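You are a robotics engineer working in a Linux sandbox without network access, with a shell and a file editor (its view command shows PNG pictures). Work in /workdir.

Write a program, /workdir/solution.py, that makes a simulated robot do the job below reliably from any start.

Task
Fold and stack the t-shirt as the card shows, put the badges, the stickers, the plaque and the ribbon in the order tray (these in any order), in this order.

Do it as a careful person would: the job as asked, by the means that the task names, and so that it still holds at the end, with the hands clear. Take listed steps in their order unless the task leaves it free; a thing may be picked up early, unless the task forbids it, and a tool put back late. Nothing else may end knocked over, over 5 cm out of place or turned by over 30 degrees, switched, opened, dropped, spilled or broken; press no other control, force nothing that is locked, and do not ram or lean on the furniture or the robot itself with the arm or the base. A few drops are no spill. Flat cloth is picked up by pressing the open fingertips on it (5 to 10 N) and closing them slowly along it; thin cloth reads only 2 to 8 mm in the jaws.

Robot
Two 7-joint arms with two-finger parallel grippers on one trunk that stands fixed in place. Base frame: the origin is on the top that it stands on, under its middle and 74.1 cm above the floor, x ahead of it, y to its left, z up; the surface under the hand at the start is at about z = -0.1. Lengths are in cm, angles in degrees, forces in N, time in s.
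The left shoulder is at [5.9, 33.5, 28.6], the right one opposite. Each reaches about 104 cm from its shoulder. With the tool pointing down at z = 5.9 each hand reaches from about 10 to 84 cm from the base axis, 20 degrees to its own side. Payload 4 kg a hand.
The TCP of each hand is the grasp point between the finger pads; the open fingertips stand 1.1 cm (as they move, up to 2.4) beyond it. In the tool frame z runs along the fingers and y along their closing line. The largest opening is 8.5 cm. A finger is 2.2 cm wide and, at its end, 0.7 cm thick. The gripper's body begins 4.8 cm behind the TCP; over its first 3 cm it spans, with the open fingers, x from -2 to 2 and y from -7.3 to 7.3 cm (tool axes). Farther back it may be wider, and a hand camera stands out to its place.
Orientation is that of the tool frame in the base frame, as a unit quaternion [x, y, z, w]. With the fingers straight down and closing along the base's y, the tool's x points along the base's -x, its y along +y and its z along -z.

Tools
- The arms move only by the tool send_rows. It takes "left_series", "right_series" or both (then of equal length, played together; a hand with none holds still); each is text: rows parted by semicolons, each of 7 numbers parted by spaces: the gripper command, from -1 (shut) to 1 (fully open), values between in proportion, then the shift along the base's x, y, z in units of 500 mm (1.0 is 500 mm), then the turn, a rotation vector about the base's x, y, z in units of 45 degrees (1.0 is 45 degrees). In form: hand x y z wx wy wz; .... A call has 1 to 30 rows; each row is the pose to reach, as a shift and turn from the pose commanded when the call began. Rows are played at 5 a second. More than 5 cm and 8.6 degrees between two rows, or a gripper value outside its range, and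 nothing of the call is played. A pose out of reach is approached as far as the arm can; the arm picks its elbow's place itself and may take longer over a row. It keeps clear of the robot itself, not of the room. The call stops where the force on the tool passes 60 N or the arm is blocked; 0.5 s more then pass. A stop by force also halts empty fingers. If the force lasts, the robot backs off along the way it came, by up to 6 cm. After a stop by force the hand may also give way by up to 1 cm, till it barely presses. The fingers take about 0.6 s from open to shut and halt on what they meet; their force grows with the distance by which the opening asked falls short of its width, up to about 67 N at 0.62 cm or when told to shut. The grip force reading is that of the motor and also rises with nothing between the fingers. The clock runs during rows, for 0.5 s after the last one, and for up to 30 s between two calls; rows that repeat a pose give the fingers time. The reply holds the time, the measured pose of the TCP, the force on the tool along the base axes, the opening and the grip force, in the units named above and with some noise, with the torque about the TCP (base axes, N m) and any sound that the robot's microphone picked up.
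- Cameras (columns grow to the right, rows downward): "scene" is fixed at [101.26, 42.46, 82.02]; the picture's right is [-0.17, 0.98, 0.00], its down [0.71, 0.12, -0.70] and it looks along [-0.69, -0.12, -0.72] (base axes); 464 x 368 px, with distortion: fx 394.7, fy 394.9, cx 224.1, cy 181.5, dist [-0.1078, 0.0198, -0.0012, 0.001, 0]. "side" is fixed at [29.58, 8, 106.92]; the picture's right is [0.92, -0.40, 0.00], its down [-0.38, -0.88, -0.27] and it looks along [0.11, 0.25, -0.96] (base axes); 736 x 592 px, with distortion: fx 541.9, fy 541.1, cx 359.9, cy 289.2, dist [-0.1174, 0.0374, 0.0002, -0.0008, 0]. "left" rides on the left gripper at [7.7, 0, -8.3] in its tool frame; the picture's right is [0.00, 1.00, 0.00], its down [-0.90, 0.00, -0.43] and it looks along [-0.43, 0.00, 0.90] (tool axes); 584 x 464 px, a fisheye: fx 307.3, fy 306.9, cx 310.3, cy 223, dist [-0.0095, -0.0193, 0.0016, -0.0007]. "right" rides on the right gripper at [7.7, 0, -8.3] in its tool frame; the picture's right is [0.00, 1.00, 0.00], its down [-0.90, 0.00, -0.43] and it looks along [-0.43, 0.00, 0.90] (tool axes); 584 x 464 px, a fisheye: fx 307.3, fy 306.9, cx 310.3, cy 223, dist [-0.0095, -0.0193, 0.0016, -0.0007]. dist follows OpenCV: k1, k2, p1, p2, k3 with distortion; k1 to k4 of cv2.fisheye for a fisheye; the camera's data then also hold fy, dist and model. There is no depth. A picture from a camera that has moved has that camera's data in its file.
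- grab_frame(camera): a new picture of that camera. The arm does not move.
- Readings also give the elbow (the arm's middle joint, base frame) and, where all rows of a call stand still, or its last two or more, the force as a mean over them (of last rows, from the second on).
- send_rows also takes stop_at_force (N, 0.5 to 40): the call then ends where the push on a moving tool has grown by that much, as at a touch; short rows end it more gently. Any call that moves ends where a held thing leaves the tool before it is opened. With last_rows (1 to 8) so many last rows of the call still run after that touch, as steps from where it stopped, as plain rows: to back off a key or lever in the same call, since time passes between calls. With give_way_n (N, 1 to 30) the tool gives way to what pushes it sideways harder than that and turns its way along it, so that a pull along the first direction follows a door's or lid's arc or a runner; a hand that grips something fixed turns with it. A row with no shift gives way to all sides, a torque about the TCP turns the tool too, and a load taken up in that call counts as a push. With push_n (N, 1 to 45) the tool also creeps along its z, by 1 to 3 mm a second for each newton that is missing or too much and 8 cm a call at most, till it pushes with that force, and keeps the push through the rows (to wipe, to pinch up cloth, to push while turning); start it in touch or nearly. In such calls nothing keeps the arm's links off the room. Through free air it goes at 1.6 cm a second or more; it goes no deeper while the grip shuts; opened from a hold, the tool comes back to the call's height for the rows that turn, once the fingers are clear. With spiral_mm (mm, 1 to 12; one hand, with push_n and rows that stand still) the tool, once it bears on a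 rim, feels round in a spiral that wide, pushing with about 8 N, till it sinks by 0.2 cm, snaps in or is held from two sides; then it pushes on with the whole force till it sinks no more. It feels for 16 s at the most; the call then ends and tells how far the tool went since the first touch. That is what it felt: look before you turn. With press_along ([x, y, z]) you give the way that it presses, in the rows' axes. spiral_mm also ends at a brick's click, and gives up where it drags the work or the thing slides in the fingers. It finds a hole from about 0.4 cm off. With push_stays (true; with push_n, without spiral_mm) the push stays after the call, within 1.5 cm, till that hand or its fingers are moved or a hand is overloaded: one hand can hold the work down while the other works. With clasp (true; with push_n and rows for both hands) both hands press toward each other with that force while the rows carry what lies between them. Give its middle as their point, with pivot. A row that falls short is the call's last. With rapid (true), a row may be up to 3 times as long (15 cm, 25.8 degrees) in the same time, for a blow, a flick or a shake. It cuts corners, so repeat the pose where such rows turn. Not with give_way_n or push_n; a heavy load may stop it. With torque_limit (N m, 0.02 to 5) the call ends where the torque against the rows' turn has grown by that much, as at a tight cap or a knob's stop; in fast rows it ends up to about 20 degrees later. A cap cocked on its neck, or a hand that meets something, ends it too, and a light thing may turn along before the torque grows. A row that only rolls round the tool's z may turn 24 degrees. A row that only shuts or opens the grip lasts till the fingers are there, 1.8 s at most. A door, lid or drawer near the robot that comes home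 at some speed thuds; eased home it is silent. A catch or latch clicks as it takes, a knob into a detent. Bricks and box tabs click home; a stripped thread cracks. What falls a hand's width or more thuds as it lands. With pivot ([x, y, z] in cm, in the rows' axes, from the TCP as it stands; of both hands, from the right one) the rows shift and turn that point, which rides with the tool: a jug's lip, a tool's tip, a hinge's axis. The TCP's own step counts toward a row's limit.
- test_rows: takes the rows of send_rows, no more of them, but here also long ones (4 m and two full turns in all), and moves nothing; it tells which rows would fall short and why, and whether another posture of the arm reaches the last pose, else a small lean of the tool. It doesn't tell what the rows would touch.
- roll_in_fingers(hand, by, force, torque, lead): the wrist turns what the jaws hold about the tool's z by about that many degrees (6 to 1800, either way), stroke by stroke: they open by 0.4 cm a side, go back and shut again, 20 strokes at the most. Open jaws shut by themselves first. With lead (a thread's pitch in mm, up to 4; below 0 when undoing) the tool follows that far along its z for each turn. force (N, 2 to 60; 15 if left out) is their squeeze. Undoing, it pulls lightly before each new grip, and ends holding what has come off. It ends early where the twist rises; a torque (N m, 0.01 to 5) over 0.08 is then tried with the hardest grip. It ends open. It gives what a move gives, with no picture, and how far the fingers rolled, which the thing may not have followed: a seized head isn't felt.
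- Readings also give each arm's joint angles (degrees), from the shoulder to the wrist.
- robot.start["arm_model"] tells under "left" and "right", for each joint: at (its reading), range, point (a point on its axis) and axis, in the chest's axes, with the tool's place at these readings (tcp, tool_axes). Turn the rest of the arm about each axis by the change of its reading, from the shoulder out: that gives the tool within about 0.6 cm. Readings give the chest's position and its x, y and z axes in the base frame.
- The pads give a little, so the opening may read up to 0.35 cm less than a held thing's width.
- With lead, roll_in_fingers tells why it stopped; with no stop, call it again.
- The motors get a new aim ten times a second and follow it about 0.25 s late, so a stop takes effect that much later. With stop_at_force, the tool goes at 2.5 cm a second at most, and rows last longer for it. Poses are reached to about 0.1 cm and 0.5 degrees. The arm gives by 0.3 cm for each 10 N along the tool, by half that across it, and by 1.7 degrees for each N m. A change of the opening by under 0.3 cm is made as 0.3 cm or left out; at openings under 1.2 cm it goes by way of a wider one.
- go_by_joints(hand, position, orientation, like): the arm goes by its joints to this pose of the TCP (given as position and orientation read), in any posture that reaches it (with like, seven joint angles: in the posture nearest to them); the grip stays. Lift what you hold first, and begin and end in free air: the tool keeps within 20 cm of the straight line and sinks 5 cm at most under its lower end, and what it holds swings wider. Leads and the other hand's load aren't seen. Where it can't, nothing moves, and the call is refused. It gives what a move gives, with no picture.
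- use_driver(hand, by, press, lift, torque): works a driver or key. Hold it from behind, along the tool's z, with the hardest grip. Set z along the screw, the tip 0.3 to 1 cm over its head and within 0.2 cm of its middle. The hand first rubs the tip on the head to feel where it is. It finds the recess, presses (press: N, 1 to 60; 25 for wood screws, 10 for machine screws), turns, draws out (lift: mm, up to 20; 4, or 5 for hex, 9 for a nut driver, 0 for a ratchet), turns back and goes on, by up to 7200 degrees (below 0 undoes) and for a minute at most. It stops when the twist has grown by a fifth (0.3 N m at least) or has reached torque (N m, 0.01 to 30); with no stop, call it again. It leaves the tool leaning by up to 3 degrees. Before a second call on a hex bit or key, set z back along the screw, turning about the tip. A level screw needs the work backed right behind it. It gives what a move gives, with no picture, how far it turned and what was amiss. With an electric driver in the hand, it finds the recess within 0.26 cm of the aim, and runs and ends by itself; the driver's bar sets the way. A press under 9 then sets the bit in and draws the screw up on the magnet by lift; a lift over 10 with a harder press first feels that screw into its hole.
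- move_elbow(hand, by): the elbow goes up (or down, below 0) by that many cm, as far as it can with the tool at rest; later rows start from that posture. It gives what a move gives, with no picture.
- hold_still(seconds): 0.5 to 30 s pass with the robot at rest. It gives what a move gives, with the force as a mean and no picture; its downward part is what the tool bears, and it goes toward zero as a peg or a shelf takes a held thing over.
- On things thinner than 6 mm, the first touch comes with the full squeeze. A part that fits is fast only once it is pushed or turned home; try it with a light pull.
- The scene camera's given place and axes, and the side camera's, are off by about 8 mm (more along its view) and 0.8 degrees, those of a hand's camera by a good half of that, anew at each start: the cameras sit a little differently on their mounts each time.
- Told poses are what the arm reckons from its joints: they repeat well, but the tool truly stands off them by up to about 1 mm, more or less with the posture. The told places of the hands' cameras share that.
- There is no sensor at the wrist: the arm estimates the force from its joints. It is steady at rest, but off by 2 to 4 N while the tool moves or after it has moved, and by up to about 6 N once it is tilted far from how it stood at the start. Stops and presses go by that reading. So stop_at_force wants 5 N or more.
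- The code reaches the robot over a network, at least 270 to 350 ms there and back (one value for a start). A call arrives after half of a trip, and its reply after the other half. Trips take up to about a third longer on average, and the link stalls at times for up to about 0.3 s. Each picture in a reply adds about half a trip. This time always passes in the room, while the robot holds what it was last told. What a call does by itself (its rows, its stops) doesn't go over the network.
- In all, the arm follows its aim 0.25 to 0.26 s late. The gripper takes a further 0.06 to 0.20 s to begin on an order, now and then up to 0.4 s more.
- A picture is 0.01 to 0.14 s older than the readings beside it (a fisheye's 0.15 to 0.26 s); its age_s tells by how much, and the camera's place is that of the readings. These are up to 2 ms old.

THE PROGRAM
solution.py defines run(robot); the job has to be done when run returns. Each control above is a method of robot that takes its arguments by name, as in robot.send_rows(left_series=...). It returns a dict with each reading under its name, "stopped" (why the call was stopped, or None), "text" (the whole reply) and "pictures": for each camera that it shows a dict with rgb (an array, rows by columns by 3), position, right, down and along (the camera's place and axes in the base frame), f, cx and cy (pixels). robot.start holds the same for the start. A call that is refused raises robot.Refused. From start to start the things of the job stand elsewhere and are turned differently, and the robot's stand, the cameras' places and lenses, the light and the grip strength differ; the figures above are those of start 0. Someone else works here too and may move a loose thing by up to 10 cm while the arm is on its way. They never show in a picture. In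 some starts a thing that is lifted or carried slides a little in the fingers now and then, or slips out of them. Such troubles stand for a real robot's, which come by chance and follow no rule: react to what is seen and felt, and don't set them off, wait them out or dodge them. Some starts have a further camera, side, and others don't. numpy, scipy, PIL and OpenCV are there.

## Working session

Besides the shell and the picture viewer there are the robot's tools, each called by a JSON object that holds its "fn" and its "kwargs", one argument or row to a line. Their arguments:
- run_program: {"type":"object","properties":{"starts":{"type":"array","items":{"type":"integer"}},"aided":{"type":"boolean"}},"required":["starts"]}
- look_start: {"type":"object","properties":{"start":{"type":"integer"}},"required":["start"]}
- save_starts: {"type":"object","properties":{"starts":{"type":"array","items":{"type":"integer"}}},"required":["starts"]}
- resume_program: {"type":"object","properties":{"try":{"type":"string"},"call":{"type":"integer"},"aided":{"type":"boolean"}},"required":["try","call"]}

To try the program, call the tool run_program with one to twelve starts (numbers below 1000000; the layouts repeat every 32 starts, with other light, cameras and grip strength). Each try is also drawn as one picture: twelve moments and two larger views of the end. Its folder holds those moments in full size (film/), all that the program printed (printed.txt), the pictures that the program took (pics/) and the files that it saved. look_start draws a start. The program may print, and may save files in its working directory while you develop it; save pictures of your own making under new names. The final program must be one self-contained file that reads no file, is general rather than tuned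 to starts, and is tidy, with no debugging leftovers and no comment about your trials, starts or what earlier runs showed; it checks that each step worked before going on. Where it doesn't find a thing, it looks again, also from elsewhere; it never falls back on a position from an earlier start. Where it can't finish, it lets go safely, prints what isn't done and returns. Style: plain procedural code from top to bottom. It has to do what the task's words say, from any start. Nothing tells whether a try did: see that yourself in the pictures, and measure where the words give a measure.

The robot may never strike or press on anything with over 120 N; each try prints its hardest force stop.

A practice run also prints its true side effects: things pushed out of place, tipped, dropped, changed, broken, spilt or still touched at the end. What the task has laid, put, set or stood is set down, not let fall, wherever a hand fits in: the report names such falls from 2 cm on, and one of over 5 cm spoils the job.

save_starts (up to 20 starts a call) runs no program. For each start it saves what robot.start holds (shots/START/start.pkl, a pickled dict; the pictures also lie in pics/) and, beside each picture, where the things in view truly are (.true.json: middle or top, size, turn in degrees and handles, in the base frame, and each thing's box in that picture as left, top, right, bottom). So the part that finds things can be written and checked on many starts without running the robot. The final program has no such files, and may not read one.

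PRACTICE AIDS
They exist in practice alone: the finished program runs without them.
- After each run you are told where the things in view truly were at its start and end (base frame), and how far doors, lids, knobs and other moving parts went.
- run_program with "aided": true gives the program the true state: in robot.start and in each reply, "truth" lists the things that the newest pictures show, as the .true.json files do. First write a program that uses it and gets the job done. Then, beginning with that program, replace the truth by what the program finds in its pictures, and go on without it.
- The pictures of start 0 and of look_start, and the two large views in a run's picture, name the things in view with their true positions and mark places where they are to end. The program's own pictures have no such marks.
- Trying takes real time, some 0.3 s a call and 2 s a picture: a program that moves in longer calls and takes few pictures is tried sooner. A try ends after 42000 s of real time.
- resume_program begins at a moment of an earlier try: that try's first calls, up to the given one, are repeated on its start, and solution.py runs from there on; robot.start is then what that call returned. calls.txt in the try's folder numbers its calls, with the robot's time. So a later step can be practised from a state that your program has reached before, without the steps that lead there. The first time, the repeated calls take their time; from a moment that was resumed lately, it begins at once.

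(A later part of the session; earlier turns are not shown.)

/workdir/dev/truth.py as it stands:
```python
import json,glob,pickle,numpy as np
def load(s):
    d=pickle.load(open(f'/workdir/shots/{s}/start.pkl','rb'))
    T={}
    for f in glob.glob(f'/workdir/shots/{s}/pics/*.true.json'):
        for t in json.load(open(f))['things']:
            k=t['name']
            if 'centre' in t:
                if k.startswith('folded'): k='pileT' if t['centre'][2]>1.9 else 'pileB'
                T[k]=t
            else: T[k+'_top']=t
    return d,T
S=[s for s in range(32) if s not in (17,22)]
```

```bash
cd /workdir/dev; cat p2.py p3.py
```

```text
# ---------------------------------------------------------------- seeing

# A colour is a hue, how far it may be off, and the least saturation.
GREEN, BLUE, YELLOWISH = (132, 36, 0.26), (219, 22, 0.3), (45, 30, 0.25)
mounts = {hand: np.eye(4) for hand in HANDS}


def view_of(picture, hand):
    """A hand camera's picture with its colours evened out and a mask of what the robot itself does not hide."""
    f, cx, cy = picture["f"], picture["cx"], picture["cy"]
    rows, columns = np.indices(picture["rgb"].shape[:2])
    across, down = np.abs(columns - cx) / f, (rows - cy) / f
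    fingers = down > np.where(across < 0.27, 0.52, np.maximum(0.1, 0.55 * across - 0.13)) * (now["opening"][hand] > 8)
    view = {"hand": hand, "lens": np.array([[f, 0, cx], [0, picture["fy"], cy], [0, 0, 1]]), "dist": np.array(picture["dist"], float),
            "told": pose_from(np.c_[picture["right"], picture["down"], picture["along"]], picture["position"]),
            "grey": cv2.cvtColor(picture["rgb"], cv2.COLOR_RGB2GRAY), "clear": np.uint8((np.hypot(across, down) < 1.02) & ~fingers)}
    own, others = (spheres(forward(h, now["joints"][h])[1], RADII) for h in (hand, other(hand)))
    balls = np.r_[own[:10], others, room["obstacles"]["robot"]]
    sizes = f * (balls[:, 3] + 1.5) / np.linalg.norm(balls[:, :3] - picture["position"], axis=1)
    for (column, row), size in zip(pixels_of(view, balls[:, :3]), sizes):
        cv2.circle(view["clear"], (int(column), int(row)), int(size), 0, -1)
    rgb = cv2.GaussianBlur(picture["rgb"].astype(np.float32), (0, 0), 0.7)
    for dull in (0.33, 0.2):
        plain = (view["clear"] > 0) & (cv2.cvtColor(rgb, cv2.COLOR_RGB2HSV)[..., 1] < dull)
        rgb *= 128 / np.median(np.r_[rgb[plain], [[128] * 3]], axis=0)
    view["hsv"] = cv2.cvtColor(rgb, cv2.COLOR_RGB2HSV)
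    return view


def snap(robot, hand):
    return view_of(robot.grab_frame(camera=hand)["pictures"][hand], hand)


def pixels_of(view, points):
    camera = view["told"] @ mounts[view["hand"]]
    local = (points - camera[:3, 3]) @ camera[:3, :3]
    reach = np.linalg.norm(local[..., :2], axis=-1, keepdims=True) + 1e-9
    angle = np.arctan2(reach, local[..., 2:])
    bent = np.where(angle < 1.3, angle * np.polyval(np.r_[view["dist"][::-1], 1], angle ** 2), 100)
    return local[..., :2] * bent / reach * view["lens"].diagonal()[:2] + view["lens"][:2, 2]


def coloured(view, colour):
    hue, saturation, value = cv2.split(view["hsv"])
    return (np.abs(wrap(hue - colour[0])) < colour[1]) & (saturation > colour[2]) & (value > 25)


def grid_about(middle, forwards, half, cell):
    """A level square of points; its first index runs along forwards, its second to the right of that."""
    steps = np.arange(-half, half, cell) + cell / 2
    return middle + steps[:, None, None] * forwards + steps[:, None] * right_of(forwards)


def shares(views, grid, colours):
    """For each colour, the share of the views that show it at each point; and which points are seen at all."""
    seen, shown = 0.0, 0.0
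    for view in views:
        pixels = pixels_of(view, grid).astype(np.float32)
        sample = lambda mask: cv2.remap(np.float32(mask * view["clear"]), pixels, None, cv2.INTER_LINEAR)
        seen = seen + sample(1)
        shown = shown + np.array([sample(coloured(view, colour)) for colour in colours])
    return shown / np.maximum(seen, max(len(views) / 4.5, 1)), seen > 0.99


def matched_rays(views):
    """For the marks that two views have in common: the numbers of both views and the rays in each camera's axes."""
    sift, matcher, marks = cv2.SIFT_create(900, contrastThreshold=0.025), cv2.BFMatcher(), []
    for number, view in enumerate(views):
        keys, looks = sift.detectAndCompute(view["grey"], view["clear"])
        if len(keys) > 5:
            pixels = np.array([[key.pt for key in keys]]) - 0.25
            flat = cv2.fisheye.undistortPoints(pixels, view["lens"], view["dist"])[0]
            marks.append((number, unit(np.c_[flat, np.ones(len(flat))]), looks))
    numbers, rays = [], []
    for (i, rays_i, looks_i), (j, rays_j, looks_j) in itertools.combinations(marks, 2):
        for best, second in matcher.knnMatch(looks_i, looks_j, k=2):
            if best.distance < 0.75 * second.distance:
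                numbers.append((i, j))
                rays.append((rays_i[best.queryIdx], rays_j[best.trainIdx]))
    if len(rays) < 50:
        raise Trouble("the pictures have too little in common")
    return np.array(numbers), np.array(rays)


def crossings(views, numbers, rays):
    """Where pairs of rays come closest, by what angle (radians) they miss, and whether they cross at a good angle."""
    cameras = np.array([view["told"] @ mounts[view["hand"]] for view in views])[numbers]
    a, b = np.einsum("nkij,nkj->kni", cameras[..., :3, :3], rays)
    base, normal = cameras[:, 1, :3, 3] - cameras[:, 0, :3, 3], np.cross(a, b)
    sine = np.linalg.norm(normal, axis=1)
    depth_a, depth_b = ((np.cross(base, ray) * normal).sum(1) / sine ** 2 for ray in (b, a))
    miss = (base * normal).sum(1) / np.linalg.norm(np.c_[np.cross(base, a), np.cross(base, b)], axis=1)
    return cameras[:, 0, :3, 3] + depth_a[:, None] * a, miss, (np.minimum(depth_a, depth_b) > 12) & (sine > 0.12)


def calibrate(views):
    """Finds how the cameras truly sit on the hands. Returns the places of the marks that the views have in common."""
    numbers, rays = matched_rays(views)

    def misses(errors):
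        for hand, error in zip(HANDS, errors.reshape(2, 6)):
            mounts[hand] = pose_from(Rotation.from_rotvec(error[:3], degrees=True).as_matrix(), error[3:])
        miss = crossings(views, numbers, rays)[1] / tolerance
        return np.r_[miss / np.hypot(1, miss), errors]

    errors = np.zeros(12)
    for tolerance in (0.02, 0.006, 0.002):
        errors = optimize.least_squares(misses, errors).x
    misses(errors)
    points, miss, sound = crossings(views, numbers, rays)
    return points[sound & (np.abs(miss) < 0.003)]


# ---------------------------------------------------------------- finding the things

ITEMS = ("ribbon", "plaque", "stickers", "badges")  # by their hues, from purple through red to yellow
# For each thing: its colour, the least and the most area that it covers, and the height of its outline.
looks = {"shirt": (GREEN, 120, 2000, 0.4), "pile": (GREEN, 250, 900, 3.0), "tray": (BLUE, 200, 600, 3.1)}
things = {}
FOUR_SIDES, TWO_SIDES = (135, 45, -45, -135), (45, -45)


def patches(mask, grid):
    mask = cv2.morphologyEx(np.uint8(mask), cv2.MORPH_CLOSE, np.ones((3, 3)))
    return [grid[c[:, 0, 1], c[:, 0, 0]] for c in cv2.findContours(mask, cv2.RETR_EXTERNAL, cv2.CHAIN_APPROX_NONE)[0] if len(c) > 12]


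def hull_of(outline):
    return cv2.convexHull(np.float32(outline[:, :2]))


def area_of(outline):
    return cv2.contourArea(hull_of(outline))


def distance_from(outline, points):
    """How far points lie outside the convex hull of an outline; below 0 inside."""
    corners = hull_of(outline)[:, 0]
    sides = unit(np.roll(corners, -1, 0) - corners)
    normals = np.c_[sides[:, 1], -sides[:, 0]]
    return (points[..., :2] @ normals.T - (normals * corners).sum(1)).max(-1)


def box_of(outline):
    """Middle, direction of the long side, length and width of the tightest rectangle round an outline."""
    middle, sides, angle = cv2.minAreaRect(hull_of(outline))
    return on_table(np.r_[middle, 0]), toward(np.float64(angle + 90 * (sides[1] > sides[0]))), max(sides), min(sides)


def note_card(marks):
    """The card is the steep plane with the most marks. The arms keep off it and off whatever is behind it."""
    marks = marks[(marks[:, 2] > 3) & (marks[:, 2] < 45) & (np.linalg.norm(marks, axis=1) < 130)]
    if len(marks) < 60:
        return
    a, b, c = marks[np.random.default_rng(0).integers(len(marks), size=(3, 400))]
    normals = unit(np.cross(b - a, c - a) + 1e-9)
    within = (np.abs(marks @ normals.T - (normals * a).sum(1)) < 0.6) & (np.abs(normals[:, 2]) < 0.55)
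    marks = marks[within[:, within.sum(0).argmax()]]
    if len(marks) < 60:
        return
    marks = marks[cKDTree(marks).query(marks, 3)[0][:, -1] < 4]
    middle = marks.mean(0)
    normal = np.linalg.svd(marks - middle, full_matrices=False)[2][2]
    back = unit(normal * [1, 1, 0]) * np.sign(normal[:2] @ middle[:2])
    side, slope = right_of(back), UP - back * normal[2] / (normal @ back)
    across = (marks - middle) @ side
    foot = middle - slope * middle[2] + np.outer(np.linspace(across.min() - 2, across.max() + 2, 12), side)
    room["back"], room["card"] = back, np.r_[foot - 2.5 * back, foot + 20 * back]
    room["obstacles"]["card"] = spheres(np.concatenate([foot + slope * z + 2.5 * back for z in np.linspace(2, 28, 7)]), 3.2)
    room["obstacles"]["wall"] = half_space(foot[0] + 32 * slope, -back)


def note_things(views):
    """Picks the things out of the patches of colour on which the views agree."""
    grid = grid_about(on_table(25 * toward(0), 1.8), toward(0), 95, 0.4)
    within_reach = np.min([np.linalg.norm(grid - arms[hand]["foot"], axis=-1) for hand in HANDS], 0) < 92
    searched = within_reach & ((grid - room["card"][0]) @ room["back"] < 18) & (distance_from(room["card"], grid) > 0)

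    def sized(mask, least, most):
        return [p for p in patches(mask & searched, grid) if least < area_of(p) < most and box_of(p)[2] < 3.6 * box_of(p)[3]]

    hues = np.arange(258, 425, 6)
    green, blue, *bright = shares(views, grid, [GREEN, BLUE] + [(hue, 9, 0.4) for hue in hues])[0]
    cloth, trays = sized(green > 0.6, *looks["shirt"][1:3]), sized(blue > 0.6, *looks["tray"][1:3])
    squareness = lambda p: area_of(p) / np.prod(box_of(p)[2:])
    if len(cloth) < 2 or not trays:
        return
    things["pile"], things["tray"] = max(cloth, key=squareness), max(trays, key=squareness)
    things["shirt"] = max((p for p in cloth if p is not things["pile"]), key=area_of)
    small, chosen = [], []
    for hue, share in zip(hues, bright):
        for patch in sized(share > 0.55, 7, 45) + sized(share > 0.8, 7, 45):
            outside = distance_from(patch, grid)
            if box_of(patch)[2] < 9 and share[outside < 0].max() > 0.85 and share[np.abs(outside - 3) < 1].mean() < 0.22:
                small.append((share[outside < 0].sum(), hue, patch))
    for _, hue, patch in sorted(small, key=lambda entry: -entry[0]):
        if all(distance_from(taken, patch.mean(0)) > 0.5 for taken in cloth + [entry[1] for entry in chosen]):
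            chosen.append((hue, patch))
    chosen.sort(key=lambda entry: sum(distance_from(things[name], entry[1].mean(0)) for name in ("pile", "tray")))
    if len(chosen) >= len(ITEMS):
        for name, (hue, patch) in zip(ITEMS, sorted(chosen[:len(ITEMS)], key=lambda entry: entry[0])):
            things[name], looks[name] = patch, ((hue, 15, 0.3), 9, 60, 2.5)


def plan_round(spot, closing, rolls, hands=HANDS, leans=np.zeros((4, 2))):
    """A stroke that rolls a hand above a spot, so that its camera looks from several sides."""
    strokes = [plan([[station(spot, closing + way * roll, lean, twist=60, tilt=20) for roll, lean in zip(rolls, leans)]], hands) for way in (1, -1)]
    effort = lambda stroke: stroke["cost"] + sum(np.abs(joints[0] - now["joints"][h]).max() for h, joints in stroke["joints"].items()) / 300
    return min(strokes, key=effort)


def look_round(robot, stroke):
    (hand, poses), = stroke["poses"].items()
    views = [snap(robot, hand)]
    for start, end in zip(stroke["marks"], stroke["marks"][1:]):
        move(robot, {hand: [(pose, FULLY_OPEN) for pose in poses[start + 1:end + 1]]})
        views.append(snap(robot, hand))
    return views


def survey(robot):
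    """Looks all round with both hands, from further places if need be. Returns the views."""
    views = [snap(robot, hand) for hand in HANDS]
    between = np.mean([now["pose"][hand][1, 3] for hand in HANDS])
    for ahead, aside, height in ((30, between, 36), (36, between / 3, 42), (28, 1.4 * between, 42)):
        rounds = {}
        for hand, sign in zip(HANDS, (1, -1)):
            spot, leans = np.array([ahead, aside + 19 * sign, height]), np.array([[0, 0], [-14, 0], [0, 0], [-8, -10 * sign]])
            stroke = plan_round(spot, heading(spot - arms[hand]["foot"]) + 90, FOUR_SIDES, [hand], leans)
            if stroke["cost"] < 10:
                rounds[hand] = stroke
        travel(robot, {hand: stroke["joints"][hand][0] for hand, stroke in rounds.items()})
        for stroke in rounds.values():
            views += look_round(robot, stroke)
        note_card(calibrate(views))
        if "card" in room:
            note_things(views)
        if ITEMS[0] in things:
            return views
    raise Trouble("not all things of the job are to be seen")


def open_hands(robot, hands=HANDS):
    ways = {hand: [(now["pose"][hand], FULLY_OPEN)] for hand in hands if now["opening"][hand] < FULLY_OPEN}
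    if ways:
        move(robot, ways)


def trace(views, name, height=None):
    """A thing's outline near its last known place, or None; and whether all of it is seen."""
    colour, least, most, usual = looks[name]
    last, _, length, _ = box_of(things[name])
    grid = grid_about(on_table(last, height or usual), toward(0), length / 2 + 16, 0.1 if name in ITEMS else 0.15)
    (share,), seen = shares(views, grid, [colour])
    found = [p for p in patches(share > min(0.5 + 0.03 * len(views), 0.75), grid) if least / 2 < area_of(p) < most]
    if name in ITEMS:
        found = [p for p in found if all(distance_from(things[n], p.mean(0)) > -0.5 for n in ITEMS + ("pile",) if n != name)]
    if not found:
        return None, False
    outline = min(found, key=lambda p: (np.linalg.norm(p.mean(0) - last) + 10) / area_of(p))
    rim = grid[seen & ~ndimage.binary_erosion(seen, iterations=2)]
    return outline, area_of(outline) > least and np.sum(cKDTree(rim).query(outline)[0] < 0.2) < 3


def look_at(robot, name, above, rolls=FOUR_SIDES, height=None):
    """Measures a thing's outline from above, with further looks until all of it is seen. Returns the views."""
    last, lengthwise, _, _ = box_of(things[name])
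    views, aim = [], last
    open_hands(robot)
    for attempt in range(6):
        stroke = plan_round(on_table(aim, above), heading(lengthwise) + 45, rolls)
        if stroke["cost"] < 20:
            get_ready(robot, stroke)
            views += look_round(robot, stroke)
        outline, whole = trace(views, name, height) if views else (None, False)
        if outline is None:
            views, aim, above = [], last + 10 * toward(137.0 * attempt), min(above + 6, 42)
        elif whole and np.linalg.norm(box_of(outline)[0] - aim) < above / 4 or attempt >= 2:
            things[name] = outline
            return views
        else:
            views, aim, rolls = [], box_of(outline)[0], FOUR_SIDES
    raise Trouble(f"the {name} cannot be found")


def has_moved(view, name):
    """Whether a view shows that a thing no longer lies where it was measured."""
    colour, _, _, height = looks[name]
    middle, _, length, _ = box_of(things[name])
    grid = grid_about(on_table(middle, height), toward(0), length / 2 + 4, 0.2)
    (shown,), seen = shares([view], grid, [(colour[0], 70, 0.15)])
    inside = seen & (distance_from(things[name], grid) < -0.3)
    print("   fill", name, inside.sum(), "%.2f" % shown[inside].mean())
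    return inside.sum() > 50 and shown[inside].mean() < 0.6


def leeway_on_table(points):
    """How far points are from all that stands on the table, except the shirt. The table is known to reach
    as far as things stand on it."""
    ring = toward(np.arange(0, 360, 30))
    standing = [things[name] for name in things if name != "shirt"] + [5.2 * ring] + [arms[h]["foot"] + 6.2 * ring for h in HANDS]
    axes = np.array([room["back"], -room["back"], right_of(room["back"]), -right_of(room["back"])])
    edges = (np.concatenate(standing + [room["card"][:12] + 6 * room["back"]]) @ axes.T).max(0)
    return np.min([(edges - points @ axes.T).min(-1) + 1] + [distance_from(p, points) for p in standing + [room["card"]]], 0)


def feel_table(robot):
    """Touches a bare spot near the shirt with shut fingers, to learn the table's height."""
    spots = grid_about(things["shirt"].mean(0), toward(0), 30, 2).reshape(-1, 3)
    bare = np.minimum(leeway_on_table(spots), distance_from(things["shirt"], spots))
    spot = spots[np.argmin(5 * np.maximum(9 - bare, 0) + np.linalg.norm(spots - 32 * toward(0), axis=1))]
    stroke = plan([[station(on_table(spot, height), 0, twist=200, tilt=5) for height in (HOVER + 3, 0)]])
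    get_ready(robot, stroke)
    (hand, poses), = stroke["poses"].items()
    move(robot, {hand: [(shifted(poses[-1], 2 * UP), 0)]})
    move(robot, {hand: [(shifted(poses[-1], -2.5 * UP), 0)]}, pace=0.16, stop_at_force=7)
    touched, pose, push = now["reply"]["stopped"], measured_pose(hand), now["reply"][hand + "_ft_force"][2]
    print("touch", hand, pose[:3, 3].tolist(), pose[2, :2].tolist(), push, touched)
    move(robot, {hand: [(shifted(pose, UP), 0), (poses[0], FULLY_OPEN)]})
    if not touched:
        raise Trouble("the table was not felt")
    room["table"] = pose[2, 3] - abs(pose[2, 0])
```

```bash
cd /workdir/dev; cat p4.py
```

```text
# ---------------------------------------------------------------- strokes with the cloth

def pinch_stations(spot, closing):
    return [station(on_table(spot, HOVER + 1), closing, twist=25, tilt=25), station(on_table(spot), closing, twist=15, tilt=15, level=True)]


def laying_tracks(spots, inwards, drawn_in, ends, way, hang, lean, drag=0.0, last_height=0.8):
    """Two hands pinch the cloth at spots, lift it (moving by drawn_in) till it hangs free, carry it over and lay it
    down along way, so that they finish at ends."""
    spots, ends = on_table(np.array(spots)), np.array(ends)
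    first, last = spots[1] - spots[0], ends[1] - ends[0]
    turn = wrap(heading(last) - heading(first))
    lifted, ready = spots.mean(0) + drawn_in, ends.mean(0) - way * (hang + drag) + UP * (hang + 3.5)
    lifted[2] = ready[2]
    over = (lifted + ready) / 2
    over[0] = max(over[0], 30 * min(np.linalg.norm(ready - lifted) / 40, 1))
    path = [(spots.mean(0) + (lifted - spots.mean(0)) * [0.3, 0.3, 0.45], 0, 0, 0), (lifted, 0.15, 1, 0), (over, 0.6, 1, 0), (ready, 1, 1, 0)]
    for back, height, share in ((hang + drag - 0.5, hang - 2, 0), (0.47 * hang, 0.44 * hang, 0.5), (1, last_height + 1.2, 1), (0, last_height, 1), (-3, HOVER + 1, 0.7)):
        path.append((ends.mean(0) - way * back + UP * height, 1, 1, share))
    tracks = []
    for sign, spot, inward in zip((-0.5, 0.5), spots, inwards):
        tracks.append(pinch_stations(spot, heading(inward)))
        for middle, turned, spread, share in path:
            span = np.linalg.norm(first) + spread * (np.linalg.norm(last) - np.linalg.norm(first))
            tip = middle + sign * span * toward(heading(first) + turned * turn)
            tracks[-1].append(station(tip, heading(inward) + turned * turn, way * lean * share, 50 - 25 * share, 50 - 20 * share))
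    return tracks


def folding_tracks(spots, ends, rise, last_height):
    """Two hands pinch the cloth at spots and take it over to ends in an arc."""
    tracks = []
    for spot, end in zip(spots, ends):
        way = (end - spot) * [1, 1, 0]
        arc = [on_table(spot + way * along, last_height + np.linalg.norm(way) * rise * up)
               for along, up in ((0.12, 0.55), (0.4, 1), (0.72, 0.8), (0.95, 0.25), (1, 0))]
        arc.append(on_table(end + 3 * unit(way), HOVER + 1))
        tracks.append(pinch_stations(spot, heading(way)) + [station(tip, heading(way), twist=22, tilt=25) for tip in arc])
    return tracks


def shake_out_tracks(tips, hem, forwards):
    across = unit((tips[1] - tips[0]) * [1, 1, 0])
    ends = [hem + forwards * 31 + right_of(forwards) * 18 * sign for sign in (1, -1)]
    return laying_tracks([tips[0] + 4.2 * across, tips[1] - 3.9 * across], [across, -across], 0 * UP, ends, forwards, 29.5, 0)


def hem_lift_tracks(corners, inward, hem, forwards, length):
    """The first corner is to become the right one."""
    across = unit(corners[1] - corners[0])
    spots = [corners[0] + 2 * inward + 1.5 * across, corners[1] + 2 * inward - 1.5 * across]
    ends = [hem + 1.7 * forwards + right_of(forwards) * sign * (np.linalg.norm(spots[1] - spots[0]) - 1) for sign in (0.5, -0.5)]
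    return laying_tracks(spots, [inward] * 2, 18 * inward, ends, -forwards, length - 2, 15, 1.5)


def side_fold_tracks(sleeve, corner, hem, forwards, width):
    outward = right_of(forwards) * np.sign((corner - hem) @ right_of(forwards))
    spots = [sleeve - 2.8 * outward, corner - 2 * outward + 1.6 * forwards]
    ends = [spot - 2 * outward * ((spot - hem) @ outward - crease) for spot, crease in zip(spots, (width / 2 + 0.6, width / 2 - 0.2))]
    return folding_tracks(spots, ends, 0.36, 0.7)


def hem_fold_tracks(corners, collar, forwards):
    """The first corner is the right one."""
    side = right_of(forwards)
    spots = [corner + 2.2 * forwards - 2 * sign * side for corner, sign in zip(corners, (1, -1))]
    ends = [collar - HEM_SHORT * forwards + side * sign * ((spots[0] - spots[1]) @ side) for sign in (0.5, -0.5)]
    return folding_tracks(spots, ends, 0.42, 1.3)


HEM_SHORT, GRIP_IN, GRIP_HALF, GRIP_OPEN, STACK_LEAN, STACK_DRAG, STACK_END = 4.6, 4.2, 6.5, 4.0, 30, 0.0, 1.6


def stacking_tracks(fold, forwards, length, pile):
    """Takes the packet by both shoulders and lays it down the other way up, fold on fold with the pile."""
    hang = length - GRIP_IN
    spots = [fold + hang * forwards + GRIP_HALF * sign * right_of(forwards) for sign in (1, -1)]
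    ends = [pile["fold"] + UP * pile["height"] + hang * pile["forwards"] - GRIP_HALF * sign * right_of(pile["forwards"]) for sign in (1, -1)]
    return laying_tracks(spots, [-forwards] * 2, -0.7 * hang * forwards, ends, pile["forwards"], hang, STACK_LEAN, STACK_DRAG, STACK_END)


def seated(pose, opening, by=0 * UP):
    """A step of a way at which the lower fingertip, not the middle between the tips, is at the pose's height."""
    return shifted(pose, by + UP * (abs(pose[2, 0]) + abs(pose[2, 1]) * (opening / 2 + 0.5))), opening


def holding(hand):
    return now["reply"][hand + "_width"] > 0.06


def carry_cloth(robot, tracks, opening, pace):
    """Runs a two-handed stroke. Returns False, with the cloth left where it lay, if a hand has not got hold of it."""
    stroke = plan(tracks)
    print("stroke cost %.1f" % stroke["cost"], stroke["index"], *[np.degrees(np.arccos(-stroke["poses"][h][stroke["marks"], 2, 2])).round() for h in HANDS])
    get_ready(robot, stroke)
    first, last = stroke["marks"][[1, -2]]
    pinch, give_up, carry, release = {}, {}, {}, {}
    for hand, poses in stroke["poses"].items():
        inward = poses[first, :3, 1] * np.sign(poses[first, :3, 1] @ toward(tracks[stroke["index"][hand]][1][3])) * [1, 1, 0]
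        closing = [(opening, 1.3), (opening, -0.12), (opening, -0.15), (0.72 * opening, -0.15), (1.3, -0.12), (0, -0.09), (0, -0.05), (0, 0), (0, 1.2)]
        pinch[hand] = [seated(poses[first], width, UP * height - inward * width / 2) for width, height in [(opening, 7)] + closing]
        give_up[hand] = [pinch[hand][1], pinch[hand][0], (poses[0], opening)]
        carry[hand] = [seated(pose, 0) for pose in poses[first + 1:last + 1]]
        away = unit((poses[-1] - poses[last])[:3, 3] * [1, 1, 0])
        release[hand] = [seated(poses[last], 2, away * along + UP * up) for along, up in ((0.1, 0), (0.5, 0), (1, 0.1), (2, 0.8), (3, 1.5))]
        release[hand].append((poses[-1], 2))
    move(robot, pinch)
    show("pinched")
    if not all(map(holding, HANDS)):
        move(robot, give_up)
        return False
    move(robot, carry, pace)
    show("carried")
    move(robot, release)
    return True


# ---------------------------------------------------------------- the shirt

def print_on(views, outline, height):
    """The points within an outline of cloth that show the print's yellow or orange, and those that show its white."""
    grid = grid_about(on_table(outline.mean(0), height), toward(0), 30, 0.2)
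    (yellow, green), seen = shares(views, grid, [YELLOWISH, GREEN])
    within = seen & (distance_from(outline, grid) < -1)
    return grid[within & (yellow > 0.5)], grid[within & (yellow + green < 0.3)]


def measure_pile(robot):
    views = look_at(robot, "pile", 25)
    middle, forwards, length, width = box_of(things["pile"])
    logo, letters = print_on(views, things["pile"], 3.3)
    if min(len(logo), len(letters)) < 50:
        raise Trouble("the print on the pile is not to be seen")
    forwards = max((forwards, -forwards, right_of(forwards), -right_of(forwards)), key=lambda way: way @ (logo.mean(0) - letters.mean(0)))
    length, width = np.ptp(things["pile"] @ forwards), np.ptp(things["pile"] @ right_of(forwards))
    return {"fold": middle - forwards * length / 2, "forwards": forwards, "length": length, "width": width, "height": 3.7, "logo": logo.mean(0)}


def best_place(rectangles, strokes_at):
    """Finds the middle of the hem and the direction of the collar for which the rectangles (from, to, half width)
    lie on bare table and the strokes are easy."""
    cells = grid_about(on_table(35 * toward(0)), toward(0), 80, 1)
    leeway = leeway_on_table(cells)
    middles = cells[::2, ::2][leeway[::2, ::2] > 10]
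    shape = np.concatenate([np.mgrid[a:b:12j, -half:half:13j].reshape(2, -1).T for a, b, half in rectangles])
    options = []
    for forwards in toward(heading(room["back"]) + np.arange(0, 360, 12)):
        hems = middles - 22 * forwards
        covered = hems[:, None] + shape @ [forwards, right_of(forwards)] - cells[0, 0]
        least = ndimage.map_coordinates(leeway, [covered[..., 0], -covered[..., 1]], order=1, cval=-9).min(1)
        costs = 0.5 * np.maximum(4.5 - least, 0) ** 2 + np.linalg.norm(middles - 40 * toward(0), axis=1) / 30
        for _ in range(3):
            k = np.argmin(costs)
            options.append((costs[k], hems[k], forwards, least[k]))
            costs[np.linalg.norm(hems - hems[k], axis=1) < 5] = np.inf
    best = (60, None, None)
    for cost, hem, forwards, least in sorted(options, key=lambda option: option[0]):
        parts = [least]
        for tracks in strokes_at(hem, forwards):
            if cost < best[0]:
                parts.append(plan(tracks)["cost"])
                cost += parts[-1]
        if cost < best[0]:
            best, bp = (cost, hem, forwards), parts
    if best[1] is None:
        raise Trouble("there is no room to lay out the shirt")
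    print("place %.1f" % best[0], best[1], heading(best[2]).round(), np.array(bp))
    return best[1:]


def hem_corners_at(hem, forwards, width):
    return [hem + right_of(forwards) * width * sign for sign in (0.5, -0.5)]


def folding_place(pile):
    length, width = 2 * pile["length"], pile["width"]

    def strokes_at(hem, forwards):
        yield stacking_tracks(hem + forwards * length / 2, forwards, length / 2, pile)
        corners = hem_corners_at(hem, forwards, 1.7 * width)
        yield hem_lift_tracks(corners, forwards, hem, forwards, length)
        for corner in corners:
            yield side_fold_tracks(hem + 1.45 * (corner - hem) + 0.7 * length * forwards, corner, hem, forwards, width)
        yield hem_fold_tracks(hem_corners_at(hem, forwards, width), hem + length * forwards, forwards)

    return best_place([(0, length - 5, 0.87 * width), (length - 5, length, 0.45 * width), (0.62 * length, 0.8 * length, 1.22 * width)], strokes_at)


def extreme(outline, way):
    """Where an outline reaches farthest in a direction."""
    reach = outline @ unit(way)
    return on_table(outline[reach > reach.max() - 0.25].mean(0))


def hem_corners(forwards):
    return [extreme(things["shirt"], sign * right_of(forwards) - forwards) for sign in (1, -1)]


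def expect_shirt(hem, forwards, start, end, width):
    things["shirt"] = np.array([corner + forwards * along for corner in hem_corners_at(hem, forwards, width) for along in (start, end)])


def body_axis(outline, forwards, start, end):
    """A point on the middle line between the side edges, level with the outline's near end, and that line's direction."""
    along, across = outline @ forwards, outline @ right_of(forwards)
    levels = along.min() + np.linspace(start, end, 12)
    middles = [(band.min() + band.max()) / 2 for band in (across[np.abs(along - level) < 0.5] for level in levels)]
    line = np.polyfit(levels, middles, 1)
    point = on_table(along.min() * forwards + np.polyval(line, along.min()) * right_of(forwards))
    return point, unit(forwards + line[0] * right_of(forwards))


def fold_shirt(robot, views):
    things["shirt"] = trace(views, "shirt")[0]
    heap = things["shirt"]
    pile = measure_pile(robot)
    print(pile)
    length, width = 2 * pile["length"], pile["width"]
    hem, forwards = folding_place(pile)
    apart = np.linalg.norm(heap[:, None] - heap, axis=-1)
    tips = sorted(heap[list(np.unravel_index(apart.argmax(), apart.shape))], key=lambda tip: tip @ right_of(room["back"]))
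    strokes_at = lambda at, way: [shake_out_tracks(tips, at, way), hem_lift_tracks(hem_corners_at(at + 3 * way, way, 1.7 * width), way, hem, forwards, length)]
    at, way = best_place([(1, 32, 0.87 * width), (26, 32, 1.15 * width)], strokes_at)
    if not carry_cloth(robot, shake_out_tracks(tips, at, way), 4, 4):
        raise Trouble("missed")
    expect_shirt(at, way, 0, 32, 44)
    keep("lay1", look_at(robot, "shirt", 38, TWO_SIDES), at, way)
    corners = hem_corners(way)
    inward = -right_of(unit(corners[0] - corners[1]))
    print("hem", corners, np.linalg.norm(corners[0] - corners[1]))
    if not carry_cloth(robot, hem_lift_tracks(corners, inward, hem, forwards, length), 3, 3.8):
        raise Trouble("missed")
    expect_shirt(hem, forwards, 0, length, 42)
    keep("lay2", look_at(robot, "shirt", 42, TWO_SIDES), hem, forwards)
    hem, forwards = body_axis(things["shirt"], forwards, 4, 20)
    print("axis", hem, heading(forwards), np.ptp(things["shirt"] @ forwards))
    for k, sign in enumerate((1, -1)):
        outline = things["shirt"]
        sleeve = extreme(outline[(outline - hem) @ forwards > length / 2], sign * right_of(forwards))
        if not carry_cloth(robot, side_fold_tracks(sleeve, hem_corners(forwards)[k], hem, forwards, width), 3.3, 3):
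            raise Trouble("missed")
        keep("side", look_at(robot, "shirt", 38, TWO_SIDES), hem, forwards)
    hem, forwards = body_axis(things["shirt"], forwards, 3, length - 6)
    collar = hem + forwards * ((things["shirt"] - hem) @ forwards).max()
    if not carry_cloth(robot, hem_fold_tracks(hem_corners(forwards), collar, forwards), 3.5, 3):
        raise Trouble("missed")
    expect_shirt(hem, forwards, length / 2, length, width)
    keep("hem", look_at(robot, "shirt", 25, TWO_SIDES, 0.9), hem, forwards)
    fold, forwards = body_axis(things["shirt"], forwards, 3, 17)
    size = ((things["shirt"] - fold) @ forwards).max()
    print("packet", fold, heading(forwards), size, np.ptp(things["shirt"] @ right_of(forwards)))
    if not carry_cloth(robot, stacking_tracks(fold, forwards, size, pile), GRIP_OPEN, 3):
        raise Trouble("missed")
    keep("end", look_at(robot, "pile", 27, TWO_SIDES, 4.8), pile["fold"] - 11 * pile["forwards"], pile["forwards"])
```

```bash
cd /workdir/dev; cat p5.py dbg.py e9.py off.py ed.py; ls /workdir/runs /workdir/data /tmp/*.pkl
```

```text
# ---------------------------------------------------------------- the order tray

TIP_HEIGHT = 0.7
CARRY_HEIGHT = 4.7


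def finger_points(middle, closing, opening):
    """Points that cover both fingers, seen from above."""
    across, along = np.meshgrid([-1.1, 0, 1.1], np.outer([-1, 1], opening / 2 + np.array([0, 1.3])).ravel())
    return middle + along.reshape(-1, 1) * toward(closing) + across.reshape(-1, 1) * toward(closing + 90)


def grips_on(name):
    """Ways to grip an item, the roomiest first: the fingers' leeway, the heading of the closing line, the item's width."""
    middle, lengthwise, length, width = box_of(things[name])
    is_round = area_of(things[name]) < 0.86 * length * width and length < 1.25 * width
    grips = []
    for turn in range(0, 180, 15) if is_round else (90, 0):
        closing = heading(lengthwise) + turn
        size = np.ptp(things[name] @ toward(closing))
        fingers = finger_points(middle, closing, size + 1)
        leeway = min(distance_from(things[n], fingers).min() for n in things if n != name)
        if size < FULLY_OPEN - 0.9:
            grips.append((min(leeway, 1.5 if is_round or turn else 0.1), closing, size))
    return sorted(grips, reverse=True)


def places_in_tray(name, closing, size, placed):
    """Pairs of a place and a turn at which the item and the fingers fit into the tray, with the most room left over first."""
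    middle, lengthwise, length, width = box_of(things["tray"])
    lengthwise = lengthwise * np.sign(lengthwise @ (middle - room["card"].mean(0)))
    centre = box_of(things[name])[0]
    shape = np.r_[things[name][::6], finger_points(centre, closing, size + 0.4), [centre]] - centre
    spots = grid_about(middle, lengthwise, length / 2, 0.5).reshape(-1, 3)
    options = []
    for quarter in range(4):
        turn = wrap(heading(lengthwise) + 90 * quarter - closing)
        covered = spots[:, None] + Rotation.from_euler("z", turn, degrees=True).apply(shape)
        leeway = np.min([-distance_from(things["tray"], covered) - 0.5] + [distance_from(things[n], covered) for n in placed], (0, 2))
        offsets = covered - middle
        costs = 20 * np.maximum(1.2 - leeway, 0) ** 2 - (offsets @ lengthwise).min(1) - 0.3 * (offsets @ right_of(lengthwise)).min(1)
        options.append((costs.min() + abs(turn) / 100, spots[np.argmin(costs)], turn))
    return sorted(options, key=lambda option: option[0])


def placing_track(place, closing):
    return [station(on_table(place, height), closing, twist=4, tilt=4) for height in (TIP_HEIGHT + CARRY_HEIGHT, TIP_HEIGHT, HOVER)]


def item_stroke(name, placed):
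    middle, options = box_of(things[name])[0], []
    for leeway, closing, size in grips_on(name)[:4]:
        for cost, place, turn in places_in_tray(name, closing, size, placed)[:3]:
            stroke = plan([placing_track(middle, closing)[::-1] + placing_track(place, closing + turn)])
            stroke.update(size=size, opening=min(size + 1 + 2 * np.clip(leeway, 0, 0.6), FULLY_OPEN), turn=turn, place=place)
            options.append((stroke["cost"] + cost - 8 * leeway, stroke))
    if not options:
        raise Trouble(f"the {name} cannot be gripped")
    return min(options, key=lambda option: option[0])[1]


def grip_gently(robot, hand, size):
    """Shuts the fingers in small steps until they press on something. Returns whether that has the expected size."""
    for opening in np.arange(size + 0.3, max(size - 1.2, 1.2), -0.32):
        move(robot, {hand: [(now["pose"][hand], opening)] * 2})
        if now["reply"][hand + "_gripper_force"] > 15:
            print("   grip %.2f" % opening, now["reply"][hand + "_width"], now["reply"][hand + "_gripper_force"])
            return now["reply"][hand + "_width"] < size + 0.9
    return False


def let_go_and_rise(robot, hand):
    pose, loose = now["pose"][hand], min(max(now["reply"][hand + "_width"] + 0.9, 2), FULLY_OPEN)
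    rise = max(room["table"] + HOVER - pose[2, 3], 1) * UP
    move(robot, {hand: [(pose, loose)] * 3 + [(shifted(pose, rise / 3), loose), (shifted(pose, rise), loose)]}, pace=[1, 1, 1, 2, 4])


def put_in_tray(robot, name, placed):
    """One try at taking an item to a free place in the tray."""
    stroke, middle = item_stroke(name, placed), box_of(things[name])[0]
    (hand, poses), = stroke["poses"].items()
    _, down, lifted, over, set_down, _ = stroke["marks"]
    print(name, hand, "cost %.1f" % stroke["cost"], middle, np.array(box_of(things[name])[2:] + (stroke["size"], stroke["opening"], stroke["turn"])), stroke["place"])
    get_ready(robot, stroke)
    move(robot, {hand: [(shifted(poses[down], 4.5 * UP), FULLY_OPEN)]})
    if has_moved(snap(robot, hand), name):
        raise Trouble(f"the {name} has been moved")
    move(robot, {hand: [(shifted(poses[down], 4.5 * UP), stroke["opening"])]})
    move(robot, {hand: [(shifted(poses[down], -0.3 * UP), stroke["opening"])]}, stop_at_force=10)
    if now["reply"]["stopped"] or not grip_gently(robot, hand, stroke["size"]):
        raise Trouble(f"the fingers missed the {name}")
    grip = now["opening"][hand]
    move(robot, {hand: [(pose, grip) for pose in poses[lifted:over + 1]]}, pace=2.5)
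    if has_moved(snap(robot, hand), "tray"):
        move(robot, {hand: [(pose, grip) for pose in poses[over:lifted - 1:-1]]}, pace=2.5)
        set_down = down
    else:
        things[name] = stroke["place"] + Rotation.from_euler("z", stroke["turn"], degrees=True).apply(things[name] - middle)
    move(robot, {hand: [(shifted(poses[set_down], -0.5 * UP), grip)]}, pace=0.35, stop_at_force=6)
    show("down")
    let_go_and_rise(robot, hand)


def in_tray(name):
    return distance_from(things["tray"], things[name]).max() < 0.3


def fill_tray(robot):
    for name in ITEMS:
        look_at(robot, name, HOVER + 3)
    for _ in range(3 * len(ITEMS)):
        views = look_at(robot, "tray", 24, TWO_SIDES)
        placed = [name for name in ITEMS if in_tray(name)]
        if len(placed) == len(ITEMS):
            keep("tray", views, box_of(things["tray"])[0] - 22 * room["back"], room["back"])
            return
        name = max((n for n in ITEMS[::-1] if n not in placed), key=lambda n: min(grips_on(n)[0][0], 0.6))
        try:
            put_in_tray(robot, name, placed)
        except Trouble as trouble:
            print("Trying again:", trouble)
            for hand in HANDS:
                let_go_and_rise(robot, hand)
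        look_at(robot, name, HOVER + 3)
    raise Trouble("not all things would go into the tray")
import re, os, time, builtins, pickle
NUM = int(re.findall(r'start(\d+)', os.getcwd())[-1]) if 'start' in os.getcwd() else 0
LOG = open('log.txt', 'w'); T0 = time.time()
np.set_printoptions(precision=1, suppress=True, linewidth=170)
def print(*a, **k):
    builtins.print(*a, file=LOG, flush=True)
def show(tag=''):
    r = now['reply']
    print(f"[{time.time()-T0:.0f}s t={r['time']}] {tag}", *[f"{h[0]}: {measured_pose(h)[:3, 3]} Fz{r[h+'_ft_force'][2]} w{r[h+'_width']}" for h in HANDS], (r.get('stopped') or '')[:70])
def tee(r):
    for t in r.get('truth', []):
        if t['name'] == 'green t-shirt': return t
_go = go
def go(robot, hand, joints, splits=2):
    t, q = now['reply']['time'], now['joints'][hand]
    _go(robot, hand, joints, splits)
    e = np.abs(now['joints'][hand] - joints).max()
    if VERBOSE or e > 6 or splits < 2: print('     go', hand, splits, 'by %.0f in %.1f s, off %.1f' % (np.abs(joints - q).max(), now['reply']['time'] - t, e))
VERBOSE = False
KEPT = []
def keep(tag, views, at, way):
    out = things.get({'end': 'pile', 'tray': 'tray'}.get(tag, 'shirt'))
    m = at + 22 * way; m[2] = room['table'] + {'end': 4.5, 'tray': 2.5}.get(tag, .5); g = grid_about(m, way, 28, .14)
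    im = np.zeros(g.shape, 'uint8')
    for v in views[::-1]:
        px = pixels_of(v, g).astype('f'); ok = cv2.remap(v['clear'], px, None, 0) > 0
        im[ok] = cv2.remap(v['rgb'], px, None, 1)[ok]
    im = im[::-1, :, ::-1].copy()
    for p in out[::4]: cv2.circle(im, (int(((p - m) @ right_of(way) + 28) / .14), int((28 - (p - m) @ way) / .14)), 0, (255, 255, 255), -1)
    cv2.imwrite(f'k{len(KEPT):02d}_{tag}.png', im)
    KEPT.append(dict(tag=tag, views=[{k: x for k, x in v.items() if k not in ('hsv', 'grey')} for v in views], at=at, way=way, things=dict(things), room=dict(room), mounts=dict(mounts), time=now['reply']['time']))
    pickle.dump(KEPT, open('kept.pkl', 'wb'))
    show(f'{tag} {len(views)} views'); t = tee(views[-1])
    if t: print('    truth', {k: v for k, v in t.items() if k not in ('name', 'box')})
def snap(robot, hand):
    r = robot.grab_frame(camera=hand)
    return dict(view_of(r['pictures'][hand], hand), rgb=r['pictures'][hand]['rgb'], truth=r.get('truth', []))
def run(robot):
    import traceback
    try: run2(robot)
    except Trouble as e: show('TROUBLE ' + str(e))
    except Exception: print(traceback.format_exc())
def gap(h):
    b = forward(h, now['joints'][h])[1]; o = np.r_[room['obstacles']['robot'], spheres(forward(other(h), now['joints'][other(h)])[1], RADII)]
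    d = np.linalg.norm(b[:, None] - o[:, :3], axis=-1) - RADII[:, None] - o[:, 3]
    return round(d.min(), 1), [int(k) for k in np.unravel_index(d.argmin(), d.shape)]
def probe(robot, tag, tracks, hands, by):
    st = plan(tracks, hands); get_ready(robot, st); h = hands[0]
    move(robot, {k: [(p[-1], 3)] for k, p in st['poses'].items()})
    p = st['poses'][h][-1]
    try: move(robot, {h: [(shifted(p, np.array(by)), 3)]}, pace=.6, stop_at_force=10)
    except Trouble as e: pass
    r = now['reply']; print('PROBE', tag, gap(h), measured_pose(h)[:3, 3], r['stopped'], r[h + '_ft_force'], r['text'][-250:].replace('\n', ' ')); robot.grab_frame(camera='side'); robot.grab_frame(camera='scene')
    move(robot, {k: [(q[-1], 3), (q[0], 3)] for k, q in st['poses'].items()})
def run2(robot):
    read_arms(robot.start); take_in(robot.start, {})
    views = survey(robot); show('surveyed')
    feel_table(robot); print('table', room['table'], [t['foot_top_z'] for t in robot.start['truth'] if 'foot_top_z' in t])
    if NUM == 11:
        A = lambda x, y, c, z=2, l=(0, 0): [station(np.array([x, y, k]), c, np.array(l), twist=5, tilt=5) for k in (16, z)]
        probe(robot, 'trunk', [A(17, 0, 0)], ['left'], [-14, 0, 0])
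        probe(robot, 'trunk side', [A(17, 3, 90)], ['left'], [-14, -3, 0])
        probe(robot, 'column', [A(20, 22, 50)], ['right'], [-11, 9, 0])
        probe(robot, 'hands', [A(35, 30, 0), A(35, 8, 0)], ['left', 'right'], [0, -16, 0])
        probe(robot, 'hands2', [A(35, 30, 90), A(35, 8, 90)], ['left', 'right'], [0, -16, 0])
        probe(robot, 'column2', [A(20, 22, 140)], ['right'], [-11, 9, 0])
        probe(robot, 'trunk high', [[station(np.array([17, 5, k]), 90, twist=5, tilt=5) for k in (26, 20)]], ['left'], [-17, -5, 0])
    fill_tray(robot)
# offline helpers
import glob,time,sys
for f in 'p1 p2 p3 p4 p5'.split(): exec(compile(open(f'/workdir/dev/{f}.py').read(),f+'.py','exec'))
from truth import load,S,pickle
from montage import montage
np.set_printoptions(precision=1,suppress=True,linewidth=200)
S11=[0,1,4,9,10,13,18,19,21,25,26,28]
def mk(p):
    h=p['hand']; M=p['pose']; z=M[:3,2]
    st=plan([[station(M[:3,3],heading(M[:3,1]),np.degrees(-z),5,5)]],[h]); now['joints'][h]=st['joints'][h][0]
    v=view_of(p,h); v['rgb']=p['rgb']; return v
def load11(s):
    D=pickle.load(open(f'/workdir/data/011_start{s}/data.pkl','rb')); T=load(s)[1]
    read_arms(D['start']); now['pose']={}; take_in(D['start'],{})
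    V={'survey':[dict(view_of(D['start']['pictures'][h],h),rgb=D['start']['pictures'][h]['rgb']) for h in HANDS]}
    mk(D['survey'][4])
    for k in D:
        if k!='start': V[k]=V.get(k,[])+[mk(p) for p in D[k]]
    room['table']=T['badges']['foot_top_z'][0]
    return V,T
def orth(v,g): return cv2.remap(v['rgb'],pixels_of(v,g).astype('f'),None,cv2.INTER_LINEAR)[::-1,:,::-1].copy()
def scene(s,C={}):
    global look_at
    if not C: C.update(pickle.load(open('/tmp/C.pkl','rb')))
    V,T,P,M,z=C[s]; d=load(s)[0]; room.clear(); read_arms(d); now['pose']={}; take_in(d,{}); mounts.update(M); things.clear()
    note_card(P); note_things(V['survey']); room['table']=z
    def look_at(robot,name,above,height=None):
        vs=V.get('pile',V['survey']); things[name]=trace(vs,name)[0]; return vs
    things['shirt']=trace(V['survey'],'shirt')[0]
    return V,T,measure_pile(None)
import re
def sub(f,a,b):
    s=open(f).read(); assert a in s,(f,a); open(f,'w').write(s.replace(a,b))
def fn(f,name,new):
    s=open(f).read(); m=re.search(r'^def %s\(.*?(?=^\n\n|\Z)'%name,s,re.S|re.M); open(f,'w').write(s[:m.start()]+new.lstrip('\n')+s[m.end()+(0 if new else 2):])
/tmp/C.pkl
/tmp/X.pkl

/workdir/data:
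009_start107
009_start11
009_start139
009_start171
009_start203
009_start235
009_start267
009_start299
009_start331
009_start363
009_start43
009_start75
011_start0
011_start1
011_start10
011_start13
011_start18
011_start19
011_start21
011_start25
011_start26
011_start28
011_start4
011_start9
ik_left.pkl
ik_right.pkl

/workdir/runs:
004_start1
005_start1
005_start14
005_start20
005_start30
005_start5
005_start7
006_start1
006_start129
006_start161
006_start33
006_start65
006_start97
007_start1
007_start129
007_start161
007_start193
007_start225
007_start257
007_start289
007_start321
007_start33
007_start353
007_start65
007_start97
008_start107
008_start11
008_start139
008_start171
008_start43
008_start75
009_start107
009_start11
009_start139
009_start171
009_start203
009_start235
009_start267
009_start299
009_start331
009_start363
009_start43
009_start75
010_start11
010_start43
011_start0
011_start1
011_start10
011_start13
011_start18
011_start19
011_start21
011_start25
011_start26
011_start28
011_start4
011_start9
012_start11
012_start19
012_start26
012_start28
013_start11
013_start26
013_start28
```

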